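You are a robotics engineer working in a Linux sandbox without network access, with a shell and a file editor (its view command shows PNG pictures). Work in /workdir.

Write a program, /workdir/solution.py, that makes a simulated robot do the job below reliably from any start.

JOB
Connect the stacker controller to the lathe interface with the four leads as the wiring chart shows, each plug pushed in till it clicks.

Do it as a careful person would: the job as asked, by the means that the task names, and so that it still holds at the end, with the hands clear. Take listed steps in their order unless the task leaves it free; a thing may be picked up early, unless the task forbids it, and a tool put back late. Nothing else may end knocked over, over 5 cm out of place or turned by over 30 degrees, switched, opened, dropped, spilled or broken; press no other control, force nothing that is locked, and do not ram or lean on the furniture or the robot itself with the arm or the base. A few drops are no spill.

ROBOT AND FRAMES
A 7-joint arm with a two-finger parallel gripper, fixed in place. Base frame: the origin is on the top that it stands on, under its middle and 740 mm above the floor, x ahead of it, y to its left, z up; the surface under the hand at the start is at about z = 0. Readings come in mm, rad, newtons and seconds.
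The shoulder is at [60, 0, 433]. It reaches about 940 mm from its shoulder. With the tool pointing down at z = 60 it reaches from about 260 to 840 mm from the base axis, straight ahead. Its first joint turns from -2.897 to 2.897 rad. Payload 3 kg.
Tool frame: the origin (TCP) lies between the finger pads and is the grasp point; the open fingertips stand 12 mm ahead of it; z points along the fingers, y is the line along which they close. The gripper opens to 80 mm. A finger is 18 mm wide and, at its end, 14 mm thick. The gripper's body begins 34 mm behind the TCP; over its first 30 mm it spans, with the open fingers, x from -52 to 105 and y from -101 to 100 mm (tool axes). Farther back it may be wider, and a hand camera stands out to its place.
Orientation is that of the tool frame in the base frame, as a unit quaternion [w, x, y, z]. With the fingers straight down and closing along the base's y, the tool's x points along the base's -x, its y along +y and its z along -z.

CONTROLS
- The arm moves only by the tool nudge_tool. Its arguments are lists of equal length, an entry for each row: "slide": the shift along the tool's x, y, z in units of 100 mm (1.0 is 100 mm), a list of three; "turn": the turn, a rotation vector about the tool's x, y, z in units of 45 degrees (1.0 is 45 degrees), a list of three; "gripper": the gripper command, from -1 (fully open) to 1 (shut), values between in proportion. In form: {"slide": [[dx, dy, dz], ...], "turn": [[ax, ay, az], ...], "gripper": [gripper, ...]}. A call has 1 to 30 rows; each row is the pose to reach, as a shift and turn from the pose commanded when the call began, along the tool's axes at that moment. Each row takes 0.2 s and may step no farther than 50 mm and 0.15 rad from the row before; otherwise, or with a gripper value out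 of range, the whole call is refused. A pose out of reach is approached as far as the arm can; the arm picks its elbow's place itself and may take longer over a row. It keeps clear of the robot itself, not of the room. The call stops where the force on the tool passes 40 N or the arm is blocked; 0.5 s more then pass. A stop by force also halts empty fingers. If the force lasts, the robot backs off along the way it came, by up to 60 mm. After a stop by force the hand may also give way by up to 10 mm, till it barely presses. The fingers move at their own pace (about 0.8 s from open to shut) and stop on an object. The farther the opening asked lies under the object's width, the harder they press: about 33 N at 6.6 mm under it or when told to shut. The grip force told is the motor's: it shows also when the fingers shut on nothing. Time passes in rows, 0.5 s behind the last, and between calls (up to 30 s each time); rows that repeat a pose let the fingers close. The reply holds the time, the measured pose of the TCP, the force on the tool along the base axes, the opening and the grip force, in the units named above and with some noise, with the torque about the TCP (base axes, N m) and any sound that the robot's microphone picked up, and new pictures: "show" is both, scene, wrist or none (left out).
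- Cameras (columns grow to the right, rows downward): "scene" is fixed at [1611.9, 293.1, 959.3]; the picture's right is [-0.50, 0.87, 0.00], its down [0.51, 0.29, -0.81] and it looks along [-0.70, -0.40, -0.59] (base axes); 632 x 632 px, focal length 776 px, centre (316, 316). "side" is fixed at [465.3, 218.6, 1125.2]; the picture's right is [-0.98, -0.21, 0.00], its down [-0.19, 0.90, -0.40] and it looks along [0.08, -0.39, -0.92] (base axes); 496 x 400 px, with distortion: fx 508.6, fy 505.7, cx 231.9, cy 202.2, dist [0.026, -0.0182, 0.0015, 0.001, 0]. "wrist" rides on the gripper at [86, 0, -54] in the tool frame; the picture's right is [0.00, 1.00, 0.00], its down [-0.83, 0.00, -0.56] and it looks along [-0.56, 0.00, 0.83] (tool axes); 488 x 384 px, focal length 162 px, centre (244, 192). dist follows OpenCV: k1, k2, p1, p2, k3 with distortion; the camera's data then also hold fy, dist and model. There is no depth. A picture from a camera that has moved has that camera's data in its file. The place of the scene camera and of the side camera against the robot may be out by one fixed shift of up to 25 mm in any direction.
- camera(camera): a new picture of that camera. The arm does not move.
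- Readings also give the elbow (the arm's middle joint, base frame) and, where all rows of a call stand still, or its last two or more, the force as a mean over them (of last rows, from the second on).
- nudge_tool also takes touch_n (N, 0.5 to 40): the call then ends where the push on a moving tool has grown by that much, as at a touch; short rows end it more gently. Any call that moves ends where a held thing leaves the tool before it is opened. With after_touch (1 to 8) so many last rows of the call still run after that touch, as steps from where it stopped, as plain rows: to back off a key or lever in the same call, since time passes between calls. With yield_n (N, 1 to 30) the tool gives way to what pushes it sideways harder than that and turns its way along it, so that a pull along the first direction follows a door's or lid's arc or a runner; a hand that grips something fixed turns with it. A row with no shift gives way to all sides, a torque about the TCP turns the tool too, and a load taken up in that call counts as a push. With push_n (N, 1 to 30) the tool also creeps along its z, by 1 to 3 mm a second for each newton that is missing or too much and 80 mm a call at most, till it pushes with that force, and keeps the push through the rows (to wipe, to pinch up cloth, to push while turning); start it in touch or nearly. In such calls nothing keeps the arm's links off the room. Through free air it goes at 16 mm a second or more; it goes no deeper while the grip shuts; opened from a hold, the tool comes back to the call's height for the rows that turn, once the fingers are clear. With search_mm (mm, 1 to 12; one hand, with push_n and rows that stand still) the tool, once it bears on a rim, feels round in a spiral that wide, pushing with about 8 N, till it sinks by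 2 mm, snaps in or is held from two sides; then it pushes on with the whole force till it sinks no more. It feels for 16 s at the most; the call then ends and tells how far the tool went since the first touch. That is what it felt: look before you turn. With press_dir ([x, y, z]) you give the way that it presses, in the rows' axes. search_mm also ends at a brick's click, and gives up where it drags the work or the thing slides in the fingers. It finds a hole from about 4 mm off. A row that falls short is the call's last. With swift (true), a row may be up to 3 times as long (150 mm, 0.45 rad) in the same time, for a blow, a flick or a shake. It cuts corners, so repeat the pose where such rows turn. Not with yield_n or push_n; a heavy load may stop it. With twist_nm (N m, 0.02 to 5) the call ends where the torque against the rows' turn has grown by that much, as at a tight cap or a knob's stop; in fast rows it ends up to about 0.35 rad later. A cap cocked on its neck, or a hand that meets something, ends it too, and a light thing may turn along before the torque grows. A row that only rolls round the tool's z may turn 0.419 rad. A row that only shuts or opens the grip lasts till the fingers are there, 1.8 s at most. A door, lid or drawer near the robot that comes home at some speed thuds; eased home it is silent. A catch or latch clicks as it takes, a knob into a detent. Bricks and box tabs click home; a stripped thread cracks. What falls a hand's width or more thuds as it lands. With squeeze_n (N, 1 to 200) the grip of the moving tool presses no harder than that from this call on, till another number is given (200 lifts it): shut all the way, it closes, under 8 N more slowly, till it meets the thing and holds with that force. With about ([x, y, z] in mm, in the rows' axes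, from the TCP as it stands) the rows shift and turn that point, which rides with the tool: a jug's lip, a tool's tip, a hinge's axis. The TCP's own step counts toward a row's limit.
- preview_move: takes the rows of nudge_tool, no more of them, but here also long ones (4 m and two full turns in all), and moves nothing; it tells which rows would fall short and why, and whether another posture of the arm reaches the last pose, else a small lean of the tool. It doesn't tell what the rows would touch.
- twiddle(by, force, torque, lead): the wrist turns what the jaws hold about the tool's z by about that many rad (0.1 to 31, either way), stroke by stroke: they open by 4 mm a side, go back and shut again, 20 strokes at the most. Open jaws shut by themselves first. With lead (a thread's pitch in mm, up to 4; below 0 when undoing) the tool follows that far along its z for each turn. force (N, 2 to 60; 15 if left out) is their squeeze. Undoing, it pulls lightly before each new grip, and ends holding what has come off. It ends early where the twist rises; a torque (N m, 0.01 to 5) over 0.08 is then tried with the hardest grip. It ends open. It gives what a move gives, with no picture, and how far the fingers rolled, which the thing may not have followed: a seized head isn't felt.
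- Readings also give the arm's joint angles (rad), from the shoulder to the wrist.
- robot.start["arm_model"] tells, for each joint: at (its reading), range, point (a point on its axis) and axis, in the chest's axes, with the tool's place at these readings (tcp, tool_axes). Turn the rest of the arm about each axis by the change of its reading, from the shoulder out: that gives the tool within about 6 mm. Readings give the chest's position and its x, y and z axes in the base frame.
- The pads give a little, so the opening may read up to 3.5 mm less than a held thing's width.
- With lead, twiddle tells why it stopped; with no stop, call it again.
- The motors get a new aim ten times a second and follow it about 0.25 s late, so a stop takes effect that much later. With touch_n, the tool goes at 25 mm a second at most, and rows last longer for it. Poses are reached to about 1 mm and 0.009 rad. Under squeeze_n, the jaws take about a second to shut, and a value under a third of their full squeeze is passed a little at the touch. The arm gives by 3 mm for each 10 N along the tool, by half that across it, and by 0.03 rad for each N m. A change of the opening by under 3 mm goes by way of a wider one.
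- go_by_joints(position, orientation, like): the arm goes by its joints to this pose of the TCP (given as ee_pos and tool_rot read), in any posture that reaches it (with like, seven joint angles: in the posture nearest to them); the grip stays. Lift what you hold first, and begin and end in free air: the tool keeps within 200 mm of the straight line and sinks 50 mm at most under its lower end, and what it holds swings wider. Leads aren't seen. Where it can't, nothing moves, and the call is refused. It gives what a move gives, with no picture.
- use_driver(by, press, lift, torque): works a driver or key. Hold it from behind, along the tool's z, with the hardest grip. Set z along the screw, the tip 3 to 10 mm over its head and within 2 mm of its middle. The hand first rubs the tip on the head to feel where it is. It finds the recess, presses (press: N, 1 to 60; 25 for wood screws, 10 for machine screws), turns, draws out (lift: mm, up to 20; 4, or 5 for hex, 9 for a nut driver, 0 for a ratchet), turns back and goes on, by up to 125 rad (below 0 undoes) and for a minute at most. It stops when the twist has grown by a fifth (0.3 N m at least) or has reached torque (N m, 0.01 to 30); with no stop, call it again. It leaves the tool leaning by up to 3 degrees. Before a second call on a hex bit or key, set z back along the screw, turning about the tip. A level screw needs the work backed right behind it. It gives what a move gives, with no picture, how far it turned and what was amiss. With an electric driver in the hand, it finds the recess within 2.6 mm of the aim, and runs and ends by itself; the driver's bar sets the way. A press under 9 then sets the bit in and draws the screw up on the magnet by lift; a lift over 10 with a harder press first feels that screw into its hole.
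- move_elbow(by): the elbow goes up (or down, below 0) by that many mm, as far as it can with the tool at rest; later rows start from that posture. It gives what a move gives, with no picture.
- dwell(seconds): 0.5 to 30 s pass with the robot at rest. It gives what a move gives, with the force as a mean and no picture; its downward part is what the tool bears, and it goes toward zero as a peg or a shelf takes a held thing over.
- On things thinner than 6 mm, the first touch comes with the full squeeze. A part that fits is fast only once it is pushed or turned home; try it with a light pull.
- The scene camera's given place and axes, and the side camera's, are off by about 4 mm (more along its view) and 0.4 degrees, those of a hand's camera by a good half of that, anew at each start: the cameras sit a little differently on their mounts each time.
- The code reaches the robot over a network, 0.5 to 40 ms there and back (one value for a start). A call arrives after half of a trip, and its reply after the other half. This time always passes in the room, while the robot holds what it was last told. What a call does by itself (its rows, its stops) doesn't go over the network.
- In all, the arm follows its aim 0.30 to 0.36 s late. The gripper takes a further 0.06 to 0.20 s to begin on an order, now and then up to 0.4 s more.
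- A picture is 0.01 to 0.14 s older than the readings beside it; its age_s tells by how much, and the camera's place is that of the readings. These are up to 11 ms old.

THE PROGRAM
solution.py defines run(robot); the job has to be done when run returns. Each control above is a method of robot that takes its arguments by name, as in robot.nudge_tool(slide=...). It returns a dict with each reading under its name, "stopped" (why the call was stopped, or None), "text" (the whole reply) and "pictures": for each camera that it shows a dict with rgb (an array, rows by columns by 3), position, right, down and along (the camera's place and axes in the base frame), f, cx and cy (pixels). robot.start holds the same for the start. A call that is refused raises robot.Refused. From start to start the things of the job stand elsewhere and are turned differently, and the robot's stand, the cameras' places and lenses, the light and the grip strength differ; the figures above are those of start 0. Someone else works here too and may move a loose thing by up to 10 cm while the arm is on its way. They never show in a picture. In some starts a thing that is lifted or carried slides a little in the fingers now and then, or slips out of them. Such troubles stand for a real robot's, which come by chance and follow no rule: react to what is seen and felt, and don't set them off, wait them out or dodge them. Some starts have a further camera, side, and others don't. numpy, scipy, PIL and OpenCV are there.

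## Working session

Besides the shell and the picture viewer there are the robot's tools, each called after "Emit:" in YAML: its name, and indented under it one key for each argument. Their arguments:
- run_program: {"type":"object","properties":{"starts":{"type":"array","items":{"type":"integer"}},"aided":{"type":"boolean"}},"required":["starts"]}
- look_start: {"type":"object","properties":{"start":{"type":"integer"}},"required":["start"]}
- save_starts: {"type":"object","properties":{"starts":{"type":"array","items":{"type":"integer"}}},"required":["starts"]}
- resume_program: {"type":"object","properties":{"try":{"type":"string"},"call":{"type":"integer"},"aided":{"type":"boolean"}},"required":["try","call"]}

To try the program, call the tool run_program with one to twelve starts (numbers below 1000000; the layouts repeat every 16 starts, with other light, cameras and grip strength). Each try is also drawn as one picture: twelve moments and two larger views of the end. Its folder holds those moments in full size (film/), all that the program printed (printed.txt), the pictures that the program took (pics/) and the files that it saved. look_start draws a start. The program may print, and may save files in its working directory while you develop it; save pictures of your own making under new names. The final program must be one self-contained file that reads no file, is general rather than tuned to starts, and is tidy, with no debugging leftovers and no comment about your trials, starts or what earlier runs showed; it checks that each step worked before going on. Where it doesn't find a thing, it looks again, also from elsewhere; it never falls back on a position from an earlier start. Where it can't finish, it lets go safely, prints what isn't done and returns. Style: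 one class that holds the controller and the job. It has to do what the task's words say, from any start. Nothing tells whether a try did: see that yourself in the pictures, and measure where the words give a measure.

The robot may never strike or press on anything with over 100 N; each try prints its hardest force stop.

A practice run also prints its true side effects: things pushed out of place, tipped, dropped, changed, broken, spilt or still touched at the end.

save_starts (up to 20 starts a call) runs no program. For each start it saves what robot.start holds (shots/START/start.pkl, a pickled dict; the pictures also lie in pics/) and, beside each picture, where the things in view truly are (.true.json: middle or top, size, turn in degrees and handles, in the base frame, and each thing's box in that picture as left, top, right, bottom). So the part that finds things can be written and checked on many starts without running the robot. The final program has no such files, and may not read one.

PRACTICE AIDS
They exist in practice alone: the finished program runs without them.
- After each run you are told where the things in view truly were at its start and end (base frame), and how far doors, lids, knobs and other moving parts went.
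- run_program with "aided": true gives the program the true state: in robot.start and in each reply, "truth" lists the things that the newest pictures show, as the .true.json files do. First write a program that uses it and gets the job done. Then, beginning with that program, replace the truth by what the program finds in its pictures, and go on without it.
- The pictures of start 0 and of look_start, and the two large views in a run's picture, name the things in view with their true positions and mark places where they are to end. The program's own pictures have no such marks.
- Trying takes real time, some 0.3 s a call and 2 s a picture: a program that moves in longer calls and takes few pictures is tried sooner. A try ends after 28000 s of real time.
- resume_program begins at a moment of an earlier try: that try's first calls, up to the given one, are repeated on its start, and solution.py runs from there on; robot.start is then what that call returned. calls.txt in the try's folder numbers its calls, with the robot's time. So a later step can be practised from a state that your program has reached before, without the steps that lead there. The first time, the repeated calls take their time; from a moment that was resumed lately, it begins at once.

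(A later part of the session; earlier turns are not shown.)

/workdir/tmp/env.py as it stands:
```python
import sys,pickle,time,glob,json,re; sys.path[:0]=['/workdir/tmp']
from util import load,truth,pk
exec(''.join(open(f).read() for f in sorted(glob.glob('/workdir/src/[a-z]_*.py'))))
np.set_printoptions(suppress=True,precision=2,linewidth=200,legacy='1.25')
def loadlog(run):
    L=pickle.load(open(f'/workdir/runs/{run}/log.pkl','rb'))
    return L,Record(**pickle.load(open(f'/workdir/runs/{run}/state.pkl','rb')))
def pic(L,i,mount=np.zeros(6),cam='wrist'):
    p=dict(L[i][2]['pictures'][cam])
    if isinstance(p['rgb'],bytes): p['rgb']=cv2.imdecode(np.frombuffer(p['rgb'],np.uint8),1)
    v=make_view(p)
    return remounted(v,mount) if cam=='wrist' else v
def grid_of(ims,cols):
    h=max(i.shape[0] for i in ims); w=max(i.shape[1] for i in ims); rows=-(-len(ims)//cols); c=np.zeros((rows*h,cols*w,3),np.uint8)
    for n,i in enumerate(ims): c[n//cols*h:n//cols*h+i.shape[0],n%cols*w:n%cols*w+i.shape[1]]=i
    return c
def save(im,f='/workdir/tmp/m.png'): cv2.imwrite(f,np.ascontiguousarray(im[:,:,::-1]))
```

View /workdir/runs/037_start68/steps.png

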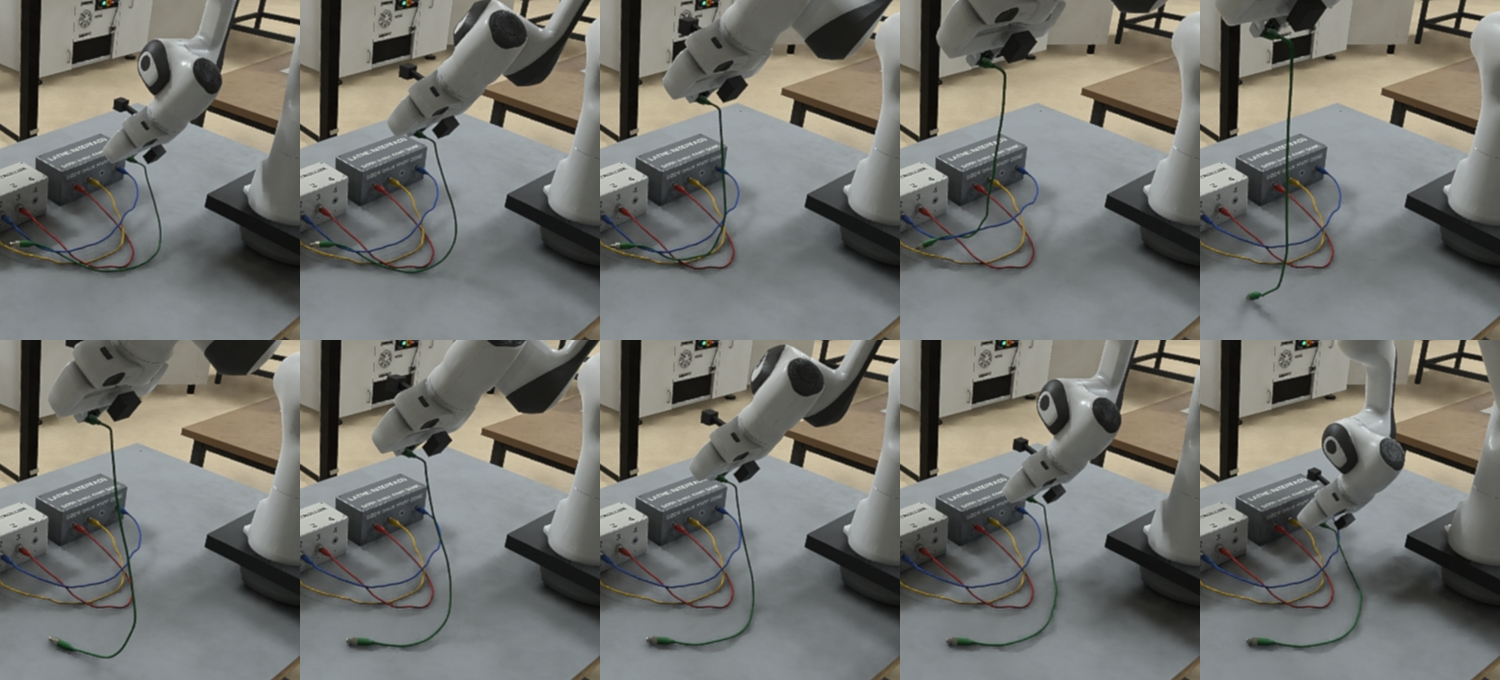

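```bash
cd /workdir && grep -E '^@|^!' runs/037_start68/log.txt | cut -c1-130; python3 tmp/maps.py 034_start66 034_start65:4:14
```

```text
@ PLAN 1 green lathe cost 310 [ 189.8 -383.1   60.2  269.9   34.8    0. ] top 550
@ PLAN 3 green stacker cost 9 [ 549.5 -142.7   15.7  330.    25.     0. ] top 119
```

View /workdir/tmp/m.png

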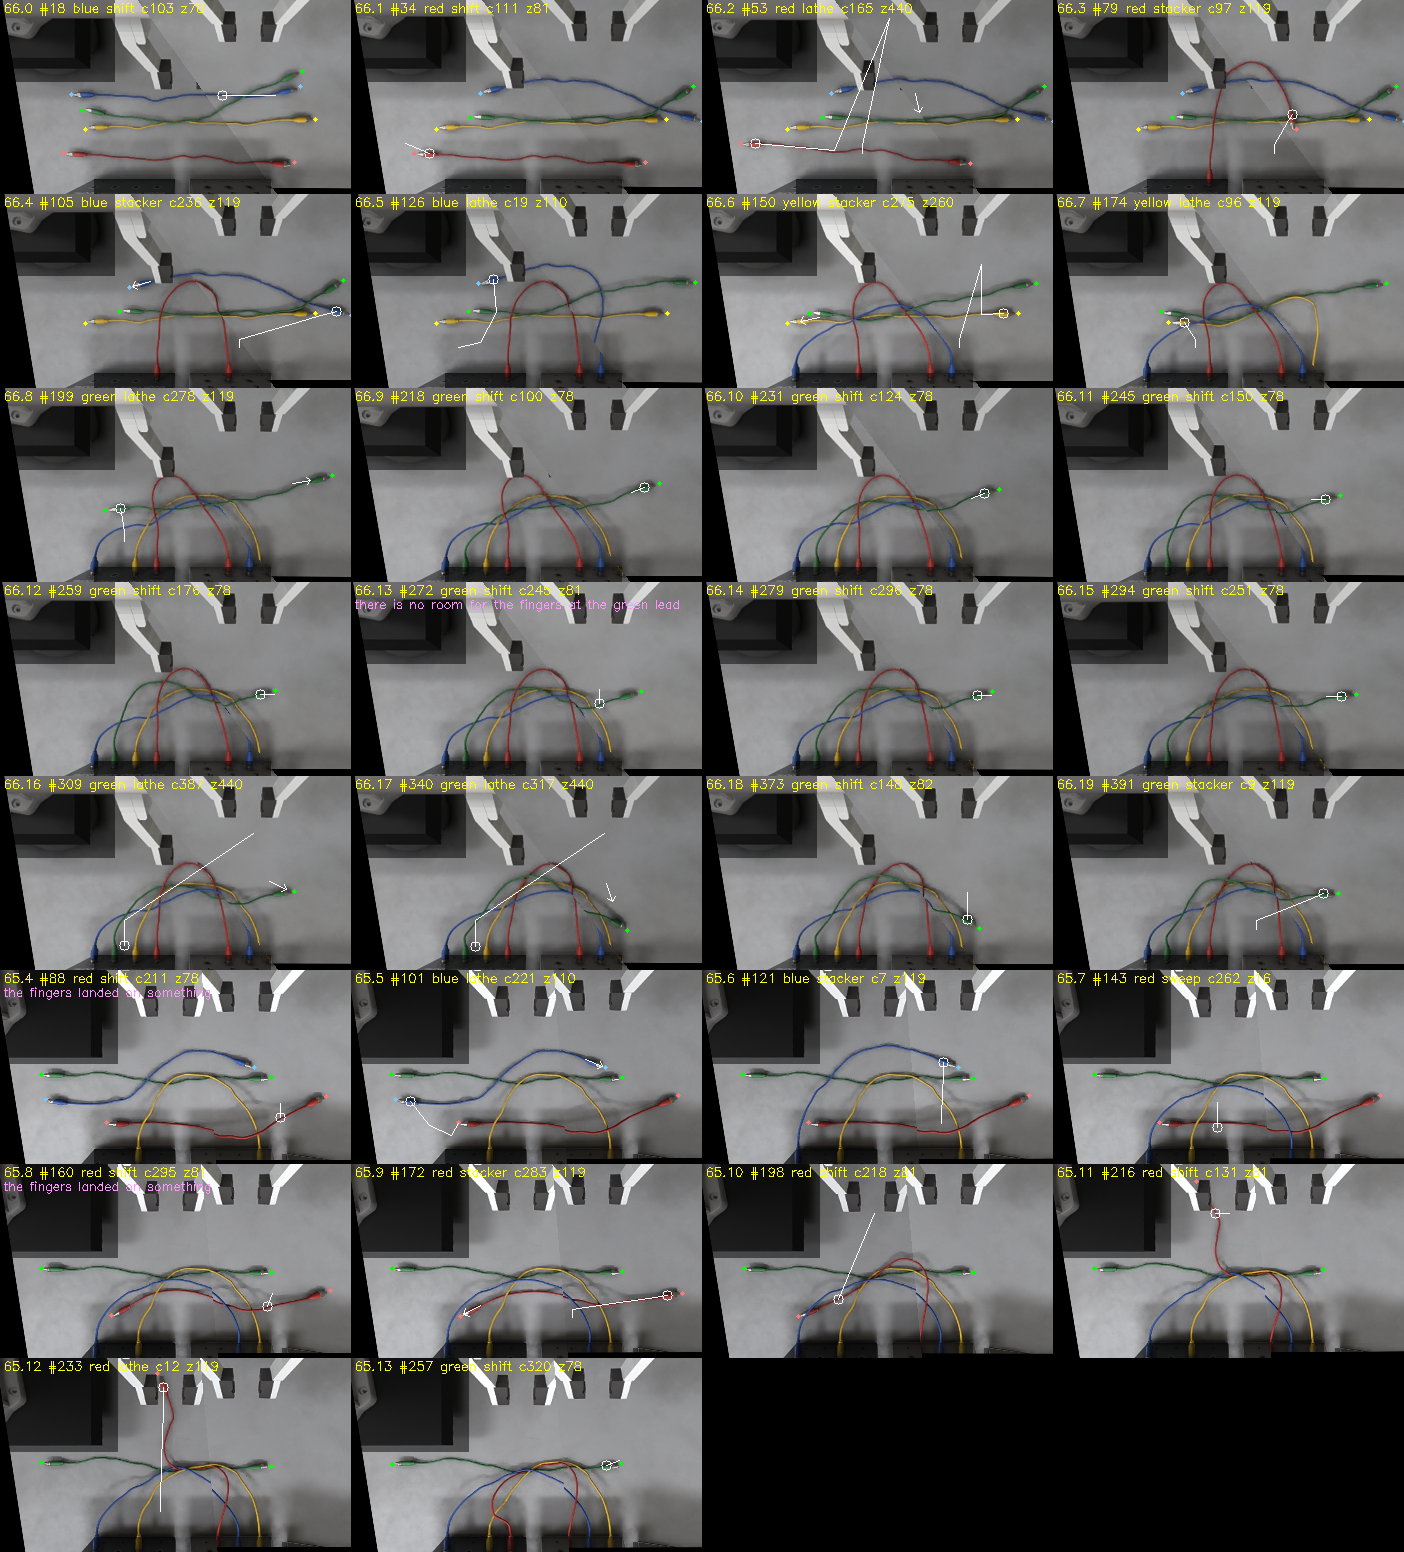

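```bash
cd /workdir && ls src tmp | head -100 && wc -l src/*.py && cat tmp/build.sh
```

```text
src:
a_base.py
b_box.py
c_chart.py
d_leads.py
e_room.py
e_sarm.py
f_plan.py
g_job.py

tmp:
body.py
body_end.py
body_shed.py
build.sh
col.py
collect.py
conf.py
dbg.py
e1.py
e2.py
e3.py
e4.py
edit.py
ent.py
ent2.py
env.py
gaps.py
landed.py
lib.py
m.png
main.py
main_survey.py
main_x.py
maps.py
mkres.py
mont.py
o.png
odd.py
pics.py
q3.py
res.py
sc0.png
sc1.png
sc2.png
sc3.png
short.py
src_021
src_023
src_030
src_032
src_034
src_v1
surv_eval.py
survey.py
t1.py
t_aim.py
t_aim2.py
t_area.py
t_box.py
t_chart.py
t_hand.py
t_ik.py
t_layouts.py
t_leads.py
t_plan.py
t_shape.py
t_stand.py
t_tow.py
t_trace.py
tow.pkl
tow2.py
util.py
why.py
  121 src/a_base.py
  127 src/b_box.py
   91 src/c_chart.py
  147 src/d_leads.py
  120 src/e_room.py
   69 src/e_sarm.py
  288 src/f_plan.py
  638 src/g_job.py
 1601 total
#!/bin/bash
cd /workdir; cat src/[a-y]_*.py tmp/dbg.py tmp/${1:-main}.py > solution.py; python3 -m py_compile solution.py && echo built
```

```bash
cd /workdir && cat src/a_base.py src/b_box.py src/c_chart.py
```

```text
"""Wires the stacker controller to the lathe interface as the wiring chart shows.

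Lengths are in mm, forces in N and angles in rad unless a name says otherwise.
"""
from contextlib import suppress
from itertools import chain, combinations, islice, permutations, product
from types import SimpleNamespace as Record

import cv2
import numpy as np
from scipy import ndimage
from scipy.optimize import least_squares
from scipy.spatial import cKDTree
from scipy.spatial.transform import Rotation

UP = np.array([0.0, 0.0, 1.0])
SHOULDER = np.array([60.0, 0.0, 433.0])

# Hue and full strength of each lead's colour in the log-chroma plane.
COLOURS = {'red': (np.radians(34), 0.95), 'yellow': (np.radians(81), 1.15),
           'green': (np.radians(162), 0.5), 'blue': (np.radians(-114), 0.76)}


# ---------------------------------------------------------------- geometry

def unit(v):
    return v / np.linalg.norm(v)


def level(angle):
    """The horizontal unit vector with this bearing."""
    return np.stack([np.cos(angle), np.sin(angle), np.zeros_like(angle)], axis=-1)


def bearing(v):
    return np.arctan2(v[..., 1], v[..., 0])


def wrap(angle):
    return (angle + np.pi) % (2 * np.pi) - np.pi


def at_height(point, z):
    return np.array([point[0], point[1], z])


# ---------------------------------------------------------------- pictures

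def make_view(picture):
    return Record(rgb=picture['rgb'], place=np.array(picture['position'], float),
                  axes=np.column_stack([picture['right'], picture['down'], picture['along']]),
                  f=float(picture['f']), centre=np.array([picture['cx'], picture['cy']]) - 0.5)


def project(view, points):
    """Pixel indices (column, row) of points; those behind the camera land outside."""
    local = (np.asarray(points) - view.place) @ view.axes
    depth = local[..., 2:]
    return np.where(depth > 1, view.centre + view.f * local[..., :2] / np.maximum(depth, 1), -999)


def sample(view, image, points, outside=0.0):
    """The image's values where a 2-D array of points appears in the view."""
    uv = np.clip(project(view, points), -999, 9999).astype(np.float32)
    return cv2.remap(image, uv[..., 0], uv[..., 1], cv2.INTER_LINEAR,
                     borderMode=cv2.BORDER_CONSTANT, borderValue=(outside,) * 4)


def plane_grid(middle, across, down, width, height, step):
    """Points on a rectangle, as rows by columns by 3."""
    a = np.arange(-width / 2, width / 2 + step / 2, step)
    b = np.arange(-height / 2, height / 2 + step / 2, step)
    return middle + a[None, :, None] * across + b[:, None, None] * down


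def chroma(rgb):
    """Log-chroma strength and hue, with each pixel's surroundings taken as neutral."""
    log = np.log(rgb.astype(np.float32) + 12)
    ab = np.dstack([0.866 * (log[..., 0] - log[..., 1]),
                    (log[..., 0] + log[..., 1]) / 2 - log[..., 2]])
    for channel in np.moveaxis(ab, 2, 0):
        usual = cv2.medianBlur(np.clip(channel * 100 + 128.5, 0, 255).astype(np.uint8), 75)
        channel -= (usual.astype(np.float32) - 128) / 100
    return np.hypot(ab[..., 0], ab[..., 1]), np.arctan2(ab[..., 1], ab[..., 0])


def colour_images(rgb):
    """For each lead, how fully each pixel has its colour (0 to about 1)."""
    strength, hue = chroma(rgb)
    images = {}
    for name, (own_hue, full) in COLOURS.items():
        off = np.abs(wrap(hue - own_hue)) / np.radians(17 if name in ('red', 'yellow') else 30)
        images[name] = (strength / full * np.clip(2.5 - 2 * off, 0, 1)).astype(np.float32)
    return images


def find_work_area(view):
    """Middle, lengthwise direction and points of the leads in a far view, or None."""
    grid = plane_grid(4 * UP, level(0), level(np.pi / 2), 2000, 2000, 2.5)
    within = np.linalg.norm(grid, axis=2) < 980
    found = []
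    for image in colour_images(view.rgb).values():
        top = sample(view, image, grid)
        thin = cv2.morphologyEx(top, cv2.MORPH_TOPHAT, np.ones((7, 7), np.uint8))
        broad = cv2.dilate(cv2.erode(top, np.ones((11, 11))), np.ones((21, 21))) > 0.12
        for threshold in (0.25, 0.18, 0.12):
            mask = (thin > threshold) & within & ~broad
            count, labels = cv2.connectedComponents(cv2.dilate(mask.astype(np.uint8), np.ones((9, 9))))
            parts = [grid[mask & (labels == i)] for i in range(1, count)]
            parts = [p for p in parts if len(p) > 150 and 420 < np.linalg.norm(np.ptp(p, axis=0)) < 700]
            if parts:
                found.append(max(parts, key=len))
                break
    middles = np.array([p.mean(axis=0) for p in found])
    found = [p for p, m in zip(found, middles) if (np.linalg.norm(middles - m, axis=1) < 280).sum() > 1]
    if not found:
        return None
    points = np.vstack(found)
    middle = at_height(points.mean(axis=0), 0)
    along = np.linalg.svd(np.vstack([p - p.mean(axis=0) for p in found]), full_matrices=False)[2][0]
    return Record(middle=middle, along=level(bearing(along * np.sign(along @ middle))), points=points)


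# ---------------------------------------------------------------- boxes and sockets

SOCKET_Z, SOCKET_PITCH = 50.0, 50.0
SOCKET_STEPS = np.arange(4) - 1.5
BOX_WIDTH, BOX_DEPTH, BOX_HEIGHT = 226.0, 100.0, 100.0


def log_grey(view):
    return np.log(view.rgb.astype(np.float32).mean(axis=2) + 10)


def box_across(box):
    """The direction in which someone facing the box reads."""
    return level(box.facing + np.pi / 2)


def sockets_of(box):
    return box.middle + SOCKET_STEPS[:, None] * box.pitch * box_across(box)


def socket_scores(view, points, across):
    """How much each point looks like a dark hole in a ring on an upright face."""
    grey = log_grey(view)

    def circle(radius):
        angles = np.arange(8) * np.pi / 4
        return np.sort([sample(view, grey, points + radius * (np.cos(a) * across + np.sin(a) * UP), np.nan)
                        for a in angles], axis=0)

    hole = circle(2.5).mean(axis=0)
    return np.clip(np.nan_to_num(np.minimum(circle(7.5)[1], circle(13.5)[3]) - hole), 0, 0.5)


def find_socket_rows(views, middle, facing):
    """Two rows of four sockets side by side on faces turned roughly this way, the nearer first, or none."""
    step, across = 1.5, level(facing + np.pi / 2)
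    grid = plane_grid(at_height(middle, SOCKET_Z), across, level(facing), 960, 600, step)
    angles = np.radians(np.arange(-24, 25, 2))
    best = np.zeros((len(angles),) + grid.shape[:2], np.float32)
    for view in views:
        scores = cv2.dilate(socket_scores(view, grid, across), np.ones((3, 3)))
        for i, angle in enumerate(angles):
            shifts = np.outer(SOCKET_STEPS, [np.sin(angle), -np.cos(angle)]) * SOCKET_PITCH / step
            four = np.sort([ndimage.shift(scores, s.round(), order=0) for s in shifts], axis=0)
            best[i] = np.maximum(best[i], np.sqrt(four[0] * four.mean(axis=0)))
    rows = []
    while best.max() > 0.16 and len(rows) < 12:
        i, r, c = np.unravel_index(best.argmax(), best.shape)
        rows.append(Record(middle=grid[r, c].copy(), facing=facing + angles[i], pitch=SOCKET_PITCH,
                           score=best[i, r, c]))
        best[:, np.linalg.norm(grid - grid[r, c], axis=2) < 25] = 0

    def merit(pair):
        between = pair[1].middle - pair[0].middle
        askew = max(abs(unit(between) @ level(row.facing)) for row in pair)
        if askew > 0.17 or not BOX_WIDTH < np.linalg.norm(between) < 2 * BOX_WIDTH:
            return 0
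        return pair[0].score + pair[1].score - askew + sum(row.middle - middle for row in pair) @ level(facing) / 1000

    pair = max((pair for pair in combinations(rows, 2) if merit(pair)), key=merit, default=())
    return sorted(pair, key=lambda row: np.linalg.norm(row.middle))


def locate_socket(view, guess, across, reach):
    """The pixel of the socket's middle within reach of the guess, or None."""
    step, half = 0.4, 12.0
    grid = plane_grid(guess, across, -UP, 2 * (half + reach), 2 * (half + reach), step)
    patch = sample(view, log_grey(view), grid, np.nan)
    if np.isnan(patch).any():
        return None
    radius = np.linalg.norm(plane_grid(0 * UP, across, UP, 2 * half, 2 * half, step), axis=2)
    hole, ring = np.clip(5.4 - radius, 0, 1), np.clip(radius - 5.4, 0, 1) * np.clip(9 - radius, 0, 1)
    kernel = (ring / ring.sum() - hole / hole.sum()).astype(np.float32)
    contrast = ndimage.gaussian_filter(cv2.matchTemplate(patch, kernel, cv2.TM_CCORR), 1)
    r, c = np.unravel_index(contrast.argmax(), contrast.shape)
    if contrast[r, c] < 0.2 or not (0 < r < len(contrast) - 1 and 0 < c < len(contrast) - 1):
        return None

    def peak(a, b, d):
        return (a - d) / (2 * (a - 2 * b + d))

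    right = (c + peak(*contrast[r, c - 1:c + 2])) * step - reach
    down = (r + peak(*contrast[r - 1:r + 2, c])) * step - reach
    return project(view, guess + right * across - down * UP)


def remounted(view, mount):
    """The view with the camera shifted and turned, in its own axes, by the mount's error."""
    return Record(**{**vars(view), 'place': view.place + view.axes @ mount[:3],
                     'axes': view.axes @ Rotation.from_rotvec(mount[3:]).as_matrix()})


def fit_boxes(views, boxes):
    """Fits the boxes' places and the hand camera's mount to the sockets seen in these views."""
    def unpack(x):
        return x[:6], [Record(middle=b[:3], facing=b[3], pitch=b[4]) for b in x[6:].reshape(-1, 5)]

    def misses(x):
        mount, fitted = unpack(x)
        cameras = [remounted(view, mount) for view in views]
        holes = [sockets_of(box) for box in fitted]
        off = [(project(cameras[v], holes[b][k]) - pixel) / 0.3 for v, b, k, pixel in seen]
        priors = [mount[:3] / 5, mount[3:] / 0.008, [(box.middle[2] - SOCKET_Z) / 0.5 for box in fitted],
                  [(box.pitch - SOCKET_PITCH) / 0.2 for box in fitted]]
        return np.concatenate(off + priors)

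    x = np.concatenate([np.zeros(6)] + [[*box.middle, box.facing, box.pitch] for box in boxes])
    for reach in (14.0, 6.0, 3.2):
        mount, fitted = unpack(x)
        seen = []
        for v, view in enumerate(views):
            camera = remounted(view, mount)
            for b, box in enumerate(fitted):
                for k, hole in enumerate(sockets_of(box)):
                    sight = camera.place - hole
                    if np.linalg.norm(sight) < 260 and unit(sight) @ level(box.facing) > 0.4:
                        pixel = locate_socket(camera, hole, box_across(box), reach)
                        if pixel is not None:
                            seen.append((v, b, k, pixel))
        if any(sum(s[1] == b for s in seen) < 6 for b in range(len(boxes))):
            return None
        x = least_squares(misses, x, loss='soft_l1', x_scale='jac').x
    mount, fitted = unpack(x)
    spread = np.median(np.linalg.norm(misses(x)[:2 * len(seen)].reshape(-1, 2), axis=1)) * 0.3
    return Record(mount=mount, boxes=fitted, spread=spread, count=len(seen))


# ---------------------------------------------------------------- the wiring chart

CHART_WIDTH, CHART_LENGTH, CHART_LEAN = 420.0, 297.0, np.radians(26)
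CHART_ROWS = (184.0, 136.0, 88.0, 40.0)
CHART_BARS = (-102.0, -78.0, -54.0, 46.0, 64.0, 82.0)
CHART_GAPS = (-122.0, -24.0, 14.0, 104.0)
CHART_WORD = 143.0
LABEL_RISE = 27.0


def chart_axes(facing):
    """The directions to the right and up along the leaning card."""
    return level(facing + np.pi / 2), UP * np.cos(CHART_LEAN) - level(facing) * np.sin(CHART_LEAN)


def find_chart(view, near, facing):
    """The foot and bearing of a card with four coloured bars, or None."""
    colour = np.minimum(np.max(list(colour_images(view.rgb).values()), axis=0) / 0.7, 1)

    def search(middle, size, step, angles, image):
        feet = plane_grid(middle, level(0), level(np.pi / 2), size, size, step)
        best = Record(score=-1)
        for angle in angles:
            right, up = chart_axes(angle)

            def mean(places, heights):
                return np.mean([sample(view, image, feet + a * right + b * up)
                                for a in places for b in heights], axis=0)

            rows = [mean(CHART_BARS, [b]) - mean(CHART_GAPS, [b]) - mean((-78, 64), (b - 16, b + 16))
                    for b in CHART_ROWS]
            scores = (np.min(rows, axis=0) + np.mean(rows, axis=0)) / 2
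            if scores.max() > best.score:
                best = Record(score=scores.max(), facing=angle, foot=feet.reshape(-1, 3)[scores.argmax()])
        return best

    rough = search(at_height(near, 0), 1300, 8, facing + np.radians(np.arange(-40, 41, 5)),
                   cv2.GaussianBlur(colour, (0, 0), 1))
    chart = search(rough.foot, 50, 1.5, rough.facing + np.radians(np.arange(-5, 5.1, 0.5)), colour)
    return chart if chart.score > 0.4 else None


def word_picture(patch):
    """Light writing on a dark ground, cut to its outline and brought to one size."""
    if np.isnan(patch).any():
        return None
    ink = cv2.morphologyEx(cv2.GaussianBlur(patch, (0, 0), 1), cv2.MORPH_TOPHAT, np.ones((25, 25)))

    def extent(profile, share):
        inked = np.flatnonzero(profile > profile.min() + share * np.ptp(profile))
        return slice(inked[0], inked[-1] + 1)

    rows = extent(ink.mean(axis=1), 0.4)
    word = cv2.resize(ink[rows, extent(ink[rows].mean(axis=0), 0.25)], (72, 20), interpolation=cv2.INTER_AREA)
    word = cv2.GaussianBlur(word, (0, 0), 1.3) - cv2.GaussianBlur(word, (0, 0), 6)
    return unit(word - word.mean())


def word_likeness(first, second):
    if first is None or second is None:
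        return 0.0
    return float(cv2.matchTemplate(np.pad(first, ((1, 1), (3, 3))), second, cv2.TM_CCORR).max())


def socket_words(view, box):
    """The word above each socket of the box."""
    grey = np.exp(log_grey(view))
    return [word_picture(sample(view, grey, plane_grid(hole + LABEL_RISE * UP, box_across(box), -UP,
                                                       49, 20, 0.25), np.nan))
            for hole in sockets_of(box)]


def chart_rows(view, chart):
    """For each row of the chart, how strongly its bar has each colour, and its word."""
    right, up = chart_axes(chart.facing)
    images, grey = colour_images(view.rgb), np.exp(log_grey(view))
    colours, words = [], []
    for b in CHART_ROWS:
        bar = np.array([[chart.foot + a * right + b * up for a in CHART_BARS]])
        colours.append([sample(view, image, bar).mean() for image in images.values()])
        plate = plane_grid(chart.foot + CHART_WORD * right + b * up, right, -up, 90, 28, 0.45)
        words.append(word_picture(sample(view, grey, plate, np.nan)))
    return np.array(colours), words


def best_pairing(scores):
    """The column for each row that gives the highest sum, and its lead over the next best."""
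    ranked = sorted(permutations(range(4)), key=lambda order: -scores[range(4), order].sum())
    return ranked[0], scores[range(4), ranked[0]].sum() - scores[range(4), ranked[1]].sum()
```

```bash
cd /workdir && cat src/d_leads.py src/e_room.py src/e_sarm.py
```

```text
# ---------------------------------------------------------------- plugs and leads

# Places along a plug, counted from where its cable enters.
TAPER_END, COLOUR_END, COLLAR_END, PLUG_LENGTH = 10.0, 32.0, 41.0, 53.0
NOSE_LENGTH = PLUG_LENGTH - COLLAR_END
PLUG_RADIUS, TAIL_RADIUS, CABLE_RADIUS = 7.0, 3.3, 2.25
CABLE_LENGTH, LINK = 520.0, 20.0
MAP_STEP = 2.0
FRONT_POINTS = 11


def plug_radius(along):
    return np.interp(along, [0, TAPER_END], [TAIL_RADIUS, PLUG_RADIUS])


def plug_template(angle):
    """Weights that give about 1 on a plug's coloured part lying at this angle in a map."""
    grid = plane_grid(0 * UP, level(0), level(np.pi / 2), 64, 64, MAP_STEP)
    along, aside = grid @ level(angle) + 18, np.abs(grid @ level(angle + np.pi / 2))
    edge = aside - plug_radius(along)
    parts = [(1.0, (along > 3) & (along < 31) & (edge < -0.5)),
             (-0.6, (along > -8) & (along < 31) & (edge > 3) & (aside < 15)),
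             (-0.6, (along > 36) & (along < 48) & (aside < 8)),
             (0.25, (along > -12) & (along < 0) & (aside < 3))]
    return sum(weight * part / part.sum() for weight, part in parts).astype(np.float32)


PLUG_ANGLES = np.radians(np.arange(0, 360, 7.5))
PLUG_TEMPLATES = [plug_template(angle) for angle in PLUG_ANGLES]


def find_plugs(top, grid):
    """Plugs in one colour's map of the table, as rear end, direction and score."""
    top = np.minimum(top / 0.75, 1)
    thick = cv2.GaussianBlur(top, (0, 0), 4.5 / MAP_STEP)
    padded = np.pad(top, 24)
    turn = bearing(grid[0, 1] - grid[0, 0])
    plugs = []
    for _ in range(8):
        r, c = np.unravel_index(thick.argmax(), thick.shape)
        if thick[r, c] < 0.45:
            break
        scores = np.array([cv2.matchTemplate(padded[r:r + 49, c:c + 49], template, cv2.TM_CCORR)
                           for template in PLUG_TEMPLATES])
        i, dr, dc = np.unravel_index(scores.argmax(), scores.shape)
        middle = grid[np.clip(r + dr - 8, 0, len(grid) - 1), np.clip(c + dc - 8, 0, grid.shape[1] - 1)]
        axis = level(PLUG_ANGLES[i] + turn)
        if scores.max() > 0.62:
            plugs.append(Record(rear=middle - 20 * axis, axis=axis, score=scores.max()))
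        cv2.circle(thick, (int(c), int(r)), int(18 / MAP_STEP), 0, -1)
    return plugs


def plug_middle(plug):
    return plug.rear + 18 * plug.axis


def distinct(plugs):
    """The plugs without second sightings of the same one, the clearest first."""
    kept = []
    for plug in sorted(plugs, key=lambda p: -p.score):
        if all(np.linalg.norm(plug_middle(plug) - plug_middle(other)) > 24 for other in kept):
            kept.append(plug)
    return kept


def outline_points(plug, eye):
    """Points on the outline of a plug's coloured part as seen from the eye, and their outward steps."""
    sight = eye - plug_middle(plug)
    toward = unit(sight - (sight @ plug.axis) * plug.axis)
    aside = np.cross(plug.axis, toward)
    along = np.r_[2.5:8.6:1.5, 12:29.1:1.5]
    sides = [(plug.rear + s * plug.axis + sign * plug_radius(s) * aside, sign * aside)
             for s in along for sign in (1, -1)]
    front = [(plug.rear + COLOUR_END * plug.axis + PLUG_RADIUS * (np.cos(a) * toward + np.sin(a) * aside),
              plug.axis) for a in np.radians(np.linspace(-50, 50, FRONT_POINTS))]
    return np.array(sides + front).transpose(1, 0, 2)


def tint_image(view, colour):
    """The colour's share of each pixel, in proportion to how much of the pixel it covers."""
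    rgb = view.rgb.astype(np.float32)
    hue = COLOURS[colour][0]
    return (0.866 * (rgb[..., 0] - rgb[..., 1]) * np.cos(hue)
            + ((rgb[..., 0] + rgb[..., 1]) / 2 - rgb[..., 2]) * np.sin(hue)).astype(np.float32)


def fit_plug(view, colour, guess, slack):
    """Fits a plug to its colour's outline, in the plane of the guess. Slack holds how far it may be
    from the guess: along and aside in mm, and in yaw. Returns None where the outline isn't there."""
    frame = np.array([guess.axis, unit(np.cross(UP, guess.axis))])
    tint = tint_image(view, colour)

    def moved(x):
        axis = unit(np.array([1, x[2]]) @ frame)
        return Record(rear=plug_middle(guess) + x[:2] @ frame - 18 * axis, axis=axis)

    def edges(plug, reach):
        points, steps = outline_points(plug, view.place)
        offsets = np.arange(-reach, reach + 0.01, 0.1)
        profile = sample(view, tint, points[:, None] + offsets[:, None] * steps[:, None])
        fall = -ndimage.gaussian_filter1d(profile, 5, axis=1, order=1, mode='nearest')
        index = fall.argmax(axis=1)
        good = (fall.max(axis=1) > max(0.25 * np.median(fall.max(axis=1)), 0.2)) & (abs(offsets[index]) < reach - 0.5)
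        normals = project(view, points + steps) - project(view, points)
        return (project(view, points + offsets[index, None] * steps),
                normals / np.linalg.norm(normals, axis=1, keepdims=True) * good[:, None])

    def misses(x):
        return ((project(view, outline_points(moved(x), view.place)[0]) - pixels) * normals).sum(axis=1) / 0.5

    x = np.zeros(3)
    for reach in (7.0, 4.0, 2.5):
        pixels, normals = edges(moved(x), reach)
        x = least_squares(lambda x: np.r_[np.arcsinh(misses(x)), x / slack], x, x_scale=slack).x
    off = np.where(normals.any(axis=1), np.abs(misses(x)), np.inf)
    return moved(x) if np.median(off[-FRONT_POINTS:]) < 2.5 and np.quantile(off[:-FRONT_POINTS], 0.35) < 5 else None


def gap_at(view, port):
    """How far the plug in a socket stands out from where it is home, or None where none shows."""
    out = level(port.facing)
    for guess in (0, 7):
        plug = fit_plug(view, port.colour, Record(rear=port.hole + (COLLAR_END + guess) * out, axis=-out), (8, 2, 0.05))
        if plug:
            return (plug.rear - port.hole) @ out - COLLAR_END
    return None


def trace_cable(top, grid, starts, headings, length):
    """The smooth line of this length that follows a colour's map best, from one of these starts."""
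    image = np.minimum(cv2.GaussianBlur(top, (0, 0), 1) / 0.4, 1)
    frame = np.array([grid[1, 0] - grid[0, 0], grid[0, 1] - grid[0, 0]]).T / MAP_STEP ** 2
    lines, scores, turns = starts[:, None], np.zeros(len(starts)), np.radians(np.arange(-40, 41, 4))
    for _ in range(int(length / LINK)):
        headings = (headings[:, None] + turns).ravel()
        lines = np.repeat(lines, len(turns), axis=0)
        probes = lines[:, -1] + np.linspace(LINK / 4, LINK, 4)[:, None, None] * level(headings)
        seen = ndimage.map_coordinates(image, np.moveaxis((probes - grid[0, 0]) @ frame, -1, 0), order=1)
        scores = (scores[:, None] - 0.7 * turns ** 2).ravel() + seen.mean(axis=0)
        order = np.argsort(-scores)
        cells = np.c_[probes[-1, order, :2] / 3, headings[order] / 0.2].round()
        kept = order[np.sort(np.unique(cells, axis=0, return_index=True)[1])[:250]]
        lines, scores, headings = np.hstack([lines, probes[-1][:, None]])[kept], scores[kept], headings[kept]
    return lines[0]


# ---------------------------------------------------------------- poses, and the room that the hand needs
# A pose is [x, y, z, heading, lean, roll]: the TCP, the bearing of the hand's camera side, how far
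# the fingers lean that way from straight down, and how far the hand is rolled over to its left.

WRIST_MIDDLE, WRIST_SWING = np.radians(228), np.radians(160)
EASY_SPAN, TIGHT_SPAN = 215.0, 165.0
ROW_TURN = 0.11
FAST, CARRY, SLOW = 40.0, 28.0, 10.0


def make_pose(point, z, heading, lean, roll=0.0):
    """The pose over a point, with the heading counted in the way that the wrist can turn to it."""
    middle = bearing(point - SHOULDER) + WRIST_MIDDLE
    return np.stack(np.broadcast_arrays(point[..., 0], point[..., 1], z, middle + wrap(heading - middle), lean, roll), -1)


def stepped(pose, step):
    return pose + np.concatenate([step, np.zeros_like(step)], axis=-1)


def shifted(pose, ahead=0.0, up=0.0, left=0.0):
    return stepped(pose, ahead * level(pose[3]) + left * level(pose[3] + np.pi / 2) + up * UP)


def raised(pose, z):
    return np.r_[pose[:2], max(pose[2], z), pose[3:]]


def tool_axes(pose):
    ahead, lean, roll = level(pose[..., 3]), pose[..., 4:5], pose[..., 5:]
    up = UP * np.cos(roll) + np.cross(UP, ahead) * np.sin(roll)
    x = ahead * np.cos(lean) + up * np.sin(lean)
    z = ahead * np.sin(lean) - up * np.cos(lean)
    return np.stack([x, np.cross(z, x), z], axis=-1)


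def line(start, goal, step, bulge=0.0):
    """Rows that lead from start to goal, bowed away from the robot by bulge."""
    way = goal - start
    count = max((np.linalg.norm(way[:3]) + np.pi * bulge) / step, np.linalg.norm(way[3:]) / ROW_TURN)
    shares = np.linspace(0, 1, int(count) + 2)[1:, None]
    rows = start + shares * way
    rows[:, :3] += bulge * np.sin(np.pi * shares) * level(bearing((start + goal)[:3] / 2 - SHOULDER))
    return rows


def through(start, stops, step):
    """Rows that lead from start through all the stops."""
    return np.vstack([line(a, b, step) for a, b in zip([start, *stops], stops)])


def shell_points(*ranges):
    """Points on the surface of a block, given as (from, to, count) along each axis."""
    points = np.stack(np.meshgrid(*[np.linspace(*r) for r in ranges]), axis=-1).reshape(-1, 3)
    return points[((points == points.min(axis=0)) | (points == points.max(axis=0))).any(axis=1)]


HAND_POINTS = np.vstack([shell_points((-9, 9, 2), (-28, 28, 5), (-24, 12, 3)),
                         shell_points((-31, 31, 4), (-101, 101, 13), (-100, -34, 3)),
                         shell_points((-52, -40, 2), (-20, 20, 3), (-95, -45, 2)),
                         shell_points((50, 99, 3), (-22, 22, 3), (-90, -46, 2)),
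                         shell_points((-55, 55, 3), (-55, 55, 3), (-260, -130, 3))])


def block(corner, axes, size, rim=0.0):
    """An obstacle that spans size along the three axes from its corner, and a rounded rim more."""
    axes, half = np.column_stack(axes), np.array(size) / 2
    return Record(middle=corner + axes @ half, axes=axes, half=half, rim=rim)


def upright_block(foot, facing, depth, width, height):
    """An obstacle behind the middle of its front lower edge; with a depth below 0, before it."""
    across = level(facing + np.pi / 2)
    return block(foot - across * width / 2, [-np.sign(depth) * level(facing), across, UP], [abs(depth), width, height])


ROBOT_BLOCKS = [block(np.array([-160, -130, 0]), np.eye(3), [320, 350, 100]),
                block(np.array([-40, 0, 0]), np.eye(3), [100, 0, 450], rim=78),
                block(np.array([-45, 130, 0]), np.eye(3), [90, 90, 1100])]


def distance_to(points, obstacles):
    """How far the points are from the nearest obstacle; below 0 inside one."""
    nearest = np.full(points.shape[:-1], np.inf)
    for obstacle in obstacles:
        out = np.abs((points - obstacle.middle) @ obstacle.axes) - obstacle.half
        away = np.linalg.norm(np.maximum(out, 0), axis=-1) + np.minimum(out.max(axis=-1), 0)
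        nearest = np.minimum(nearest, away - obstacle.rim)
    return nearest


def hand_clearance(places, axes, obstacles):
    return distance_to(places[..., None, :] + HAND_POINTS @ np.swapaxes(axes, -1, -2), obstacles).min(axis=-1)


def clearance(poses, obstacles):
    return hand_clearance(poses[..., :3], tool_axes(poses), obstacles)


def reach_margin(poses, nearest=EASY_SPAN):
    """Roughly how far the poses lie inside the arm's reach and the wrist's swing."""
    z = tool_axes(poses)[..., 2]
    to_shoulder = SHOULDER - (poses[..., :3] - 210 * z)
    along = (to_shoulder * z).sum(axis=-1)
    span = np.hypot(np.sqrt((to_shoulder ** 2).sum(axis=-1) - along ** 2) - 88, along)
    swing = np.abs(poses[..., 3] - bearing(poses[..., :3] - SHOULDER) - WRIST_MIDDLE)
    return np.min([span - nearest, 705 - span, 200 * (WRIST_SWING - swing)], axis=0)


def hidden(eye, points, obstacles):
    """Which points the obstacles hide from the eye."""
    found = np.zeros(points.shape[:-1], bool)
    for obstacle in obstacles:
        start, way = (eye - obstacle.middle) @ obstacle.axes, (points - eye) @ obstacle.axes + 1e-9
        first, second = (-obstacle.half - 4 - start) / way, (obstacle.half + 4 - start) / way
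        enter, leave = np.minimum(first, second).max(axis=-1), np.maximum(first, second).min(axis=-1)
        found |= (enter < leave) & (enter < 1) & (leave > 0)
    return found


# ---------------------------------------------------------------- the arm's postures

WRIST_RADIUS = 63.0


def arm_of(start):
    """The arm's joint axes and tool, in the base frame, at the readings of the start."""
    model, chest, origin = start['arm_model'], np.array(start['chest axes']), np.array(start['chest position'])
    axes = np.array(model['axis']) @ chest
    return Record(at=np.array(model['at']), limits=np.transpose(model['range']),
                  points=np.array(model['point']) @ chest + origin, axes=axes / np.linalg.norm(axes, axis=1)[:, None],
                  tcp=model['tcp'] @ chest + origin, tool=(model['tool_axes'] @ chest).T)


def forward(arm, joints):
    """The tool's place and axes, the Jacobian (in m and rad) and two points in the wrist at these joint angles."""
    turn, shift, points, axes = np.eye(3), np.zeros(3), [], []
    turns = Rotation.from_rotvec(arm.axes * (joints - arm.at)[:, None]).as_matrix()
    for point, axis, own in zip(arm.points, arm.axes, turns):
        points.append(turn @ point + shift)
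        axes.append(turn @ axis)
        turn = turn @ own
        shift = points[-1] - turn @ point
    place = turn @ arm.tcp + shift
    return Record(place=place, axes=turn @ arm.tool, wrist=[points[5], points[5] + 65 * axes[5]],
                  jacobian=np.vstack([np.cross(axes, place - points).T / 1000, np.transpose(axes)]))


def step_toward(arm, joints, pose, count, weights=1.0):
    """Least-motion steps of the joints toward the pose. Gives the joints, the wrist and whether they get there."""
    axes = tool_axes(pose)
    for _ in range(count):
        now = forward(arm, joints)
        miss = np.r_[(pose[:3] - now.place) / 1000, Rotation.from_matrix(axes @ now.axes.T).as_rotvec()]
        jacobian = now.jacobian * weights
        step = jacobian.T @ np.linalg.solve(jacobian @ jacobian.T + 1e-5 * np.eye(6), miss)
        joints = joints + step / max(1, np.abs(step).max() / 0.4)
        if np.abs(step).max() < 0.02:
            return joints, now.wrist, True
    return joints, now.wrist, False


def ease_along(arm, joints, rows, things):
    """How far the arm stays from its joints' ends, sudden swings, a flat elbow and the things along the rows."""
    ease, wrists = 1.0, []
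    for row in rows:
        before, (joints, wrist, arrived) = joints, step_toward(arm, joints, row, 5)
        wrists.append(wrist)
        ease = min(ease, *(joints - arm.limits[0]), *(arm.limits[1] - joints), joints[3] - 0.5, 3 - joints[3],
                   0.45 - np.abs(joints - before).max(), 1.1 - abs(joints[2]), 1 if arrived else -1)
        if ease < 0:
            return ease
    return min(ease, (distance_to(np.array(wrists), things).min() - WRIST_RADIUS) / 150)


def best_posture(arm, rows, things):
    """The joint angles at the first row from which all the rows are easiest to follow, or None."""
    azimuth, best = bearing(rows[0, :3] - SHOULDER), (0, None)
    for swivel in (0.3, 0.0, 0.6, -0.3, -0.6):
        for roll in (0.0, -1.5, 1.5):
            seed = [azimuth - 0.6 * swivel, 0.5, swivel, 2.2, roll, 0.7, np.pi + azimuth - rows[0, 3] - 0.8 * roll]
            joints, _, arrived = step_toward(arm, np.array(seed), rows[0], 25, np.arange(7) != 2)
            ease = ease_along(arm, joints, rows, things) if arrived else 0
            if ease > 0.17:
                return joints
            best = max(best, (ease, joints), key=lambda option: option[0])
    return best[1] if best[0] > 0.02 else None
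```

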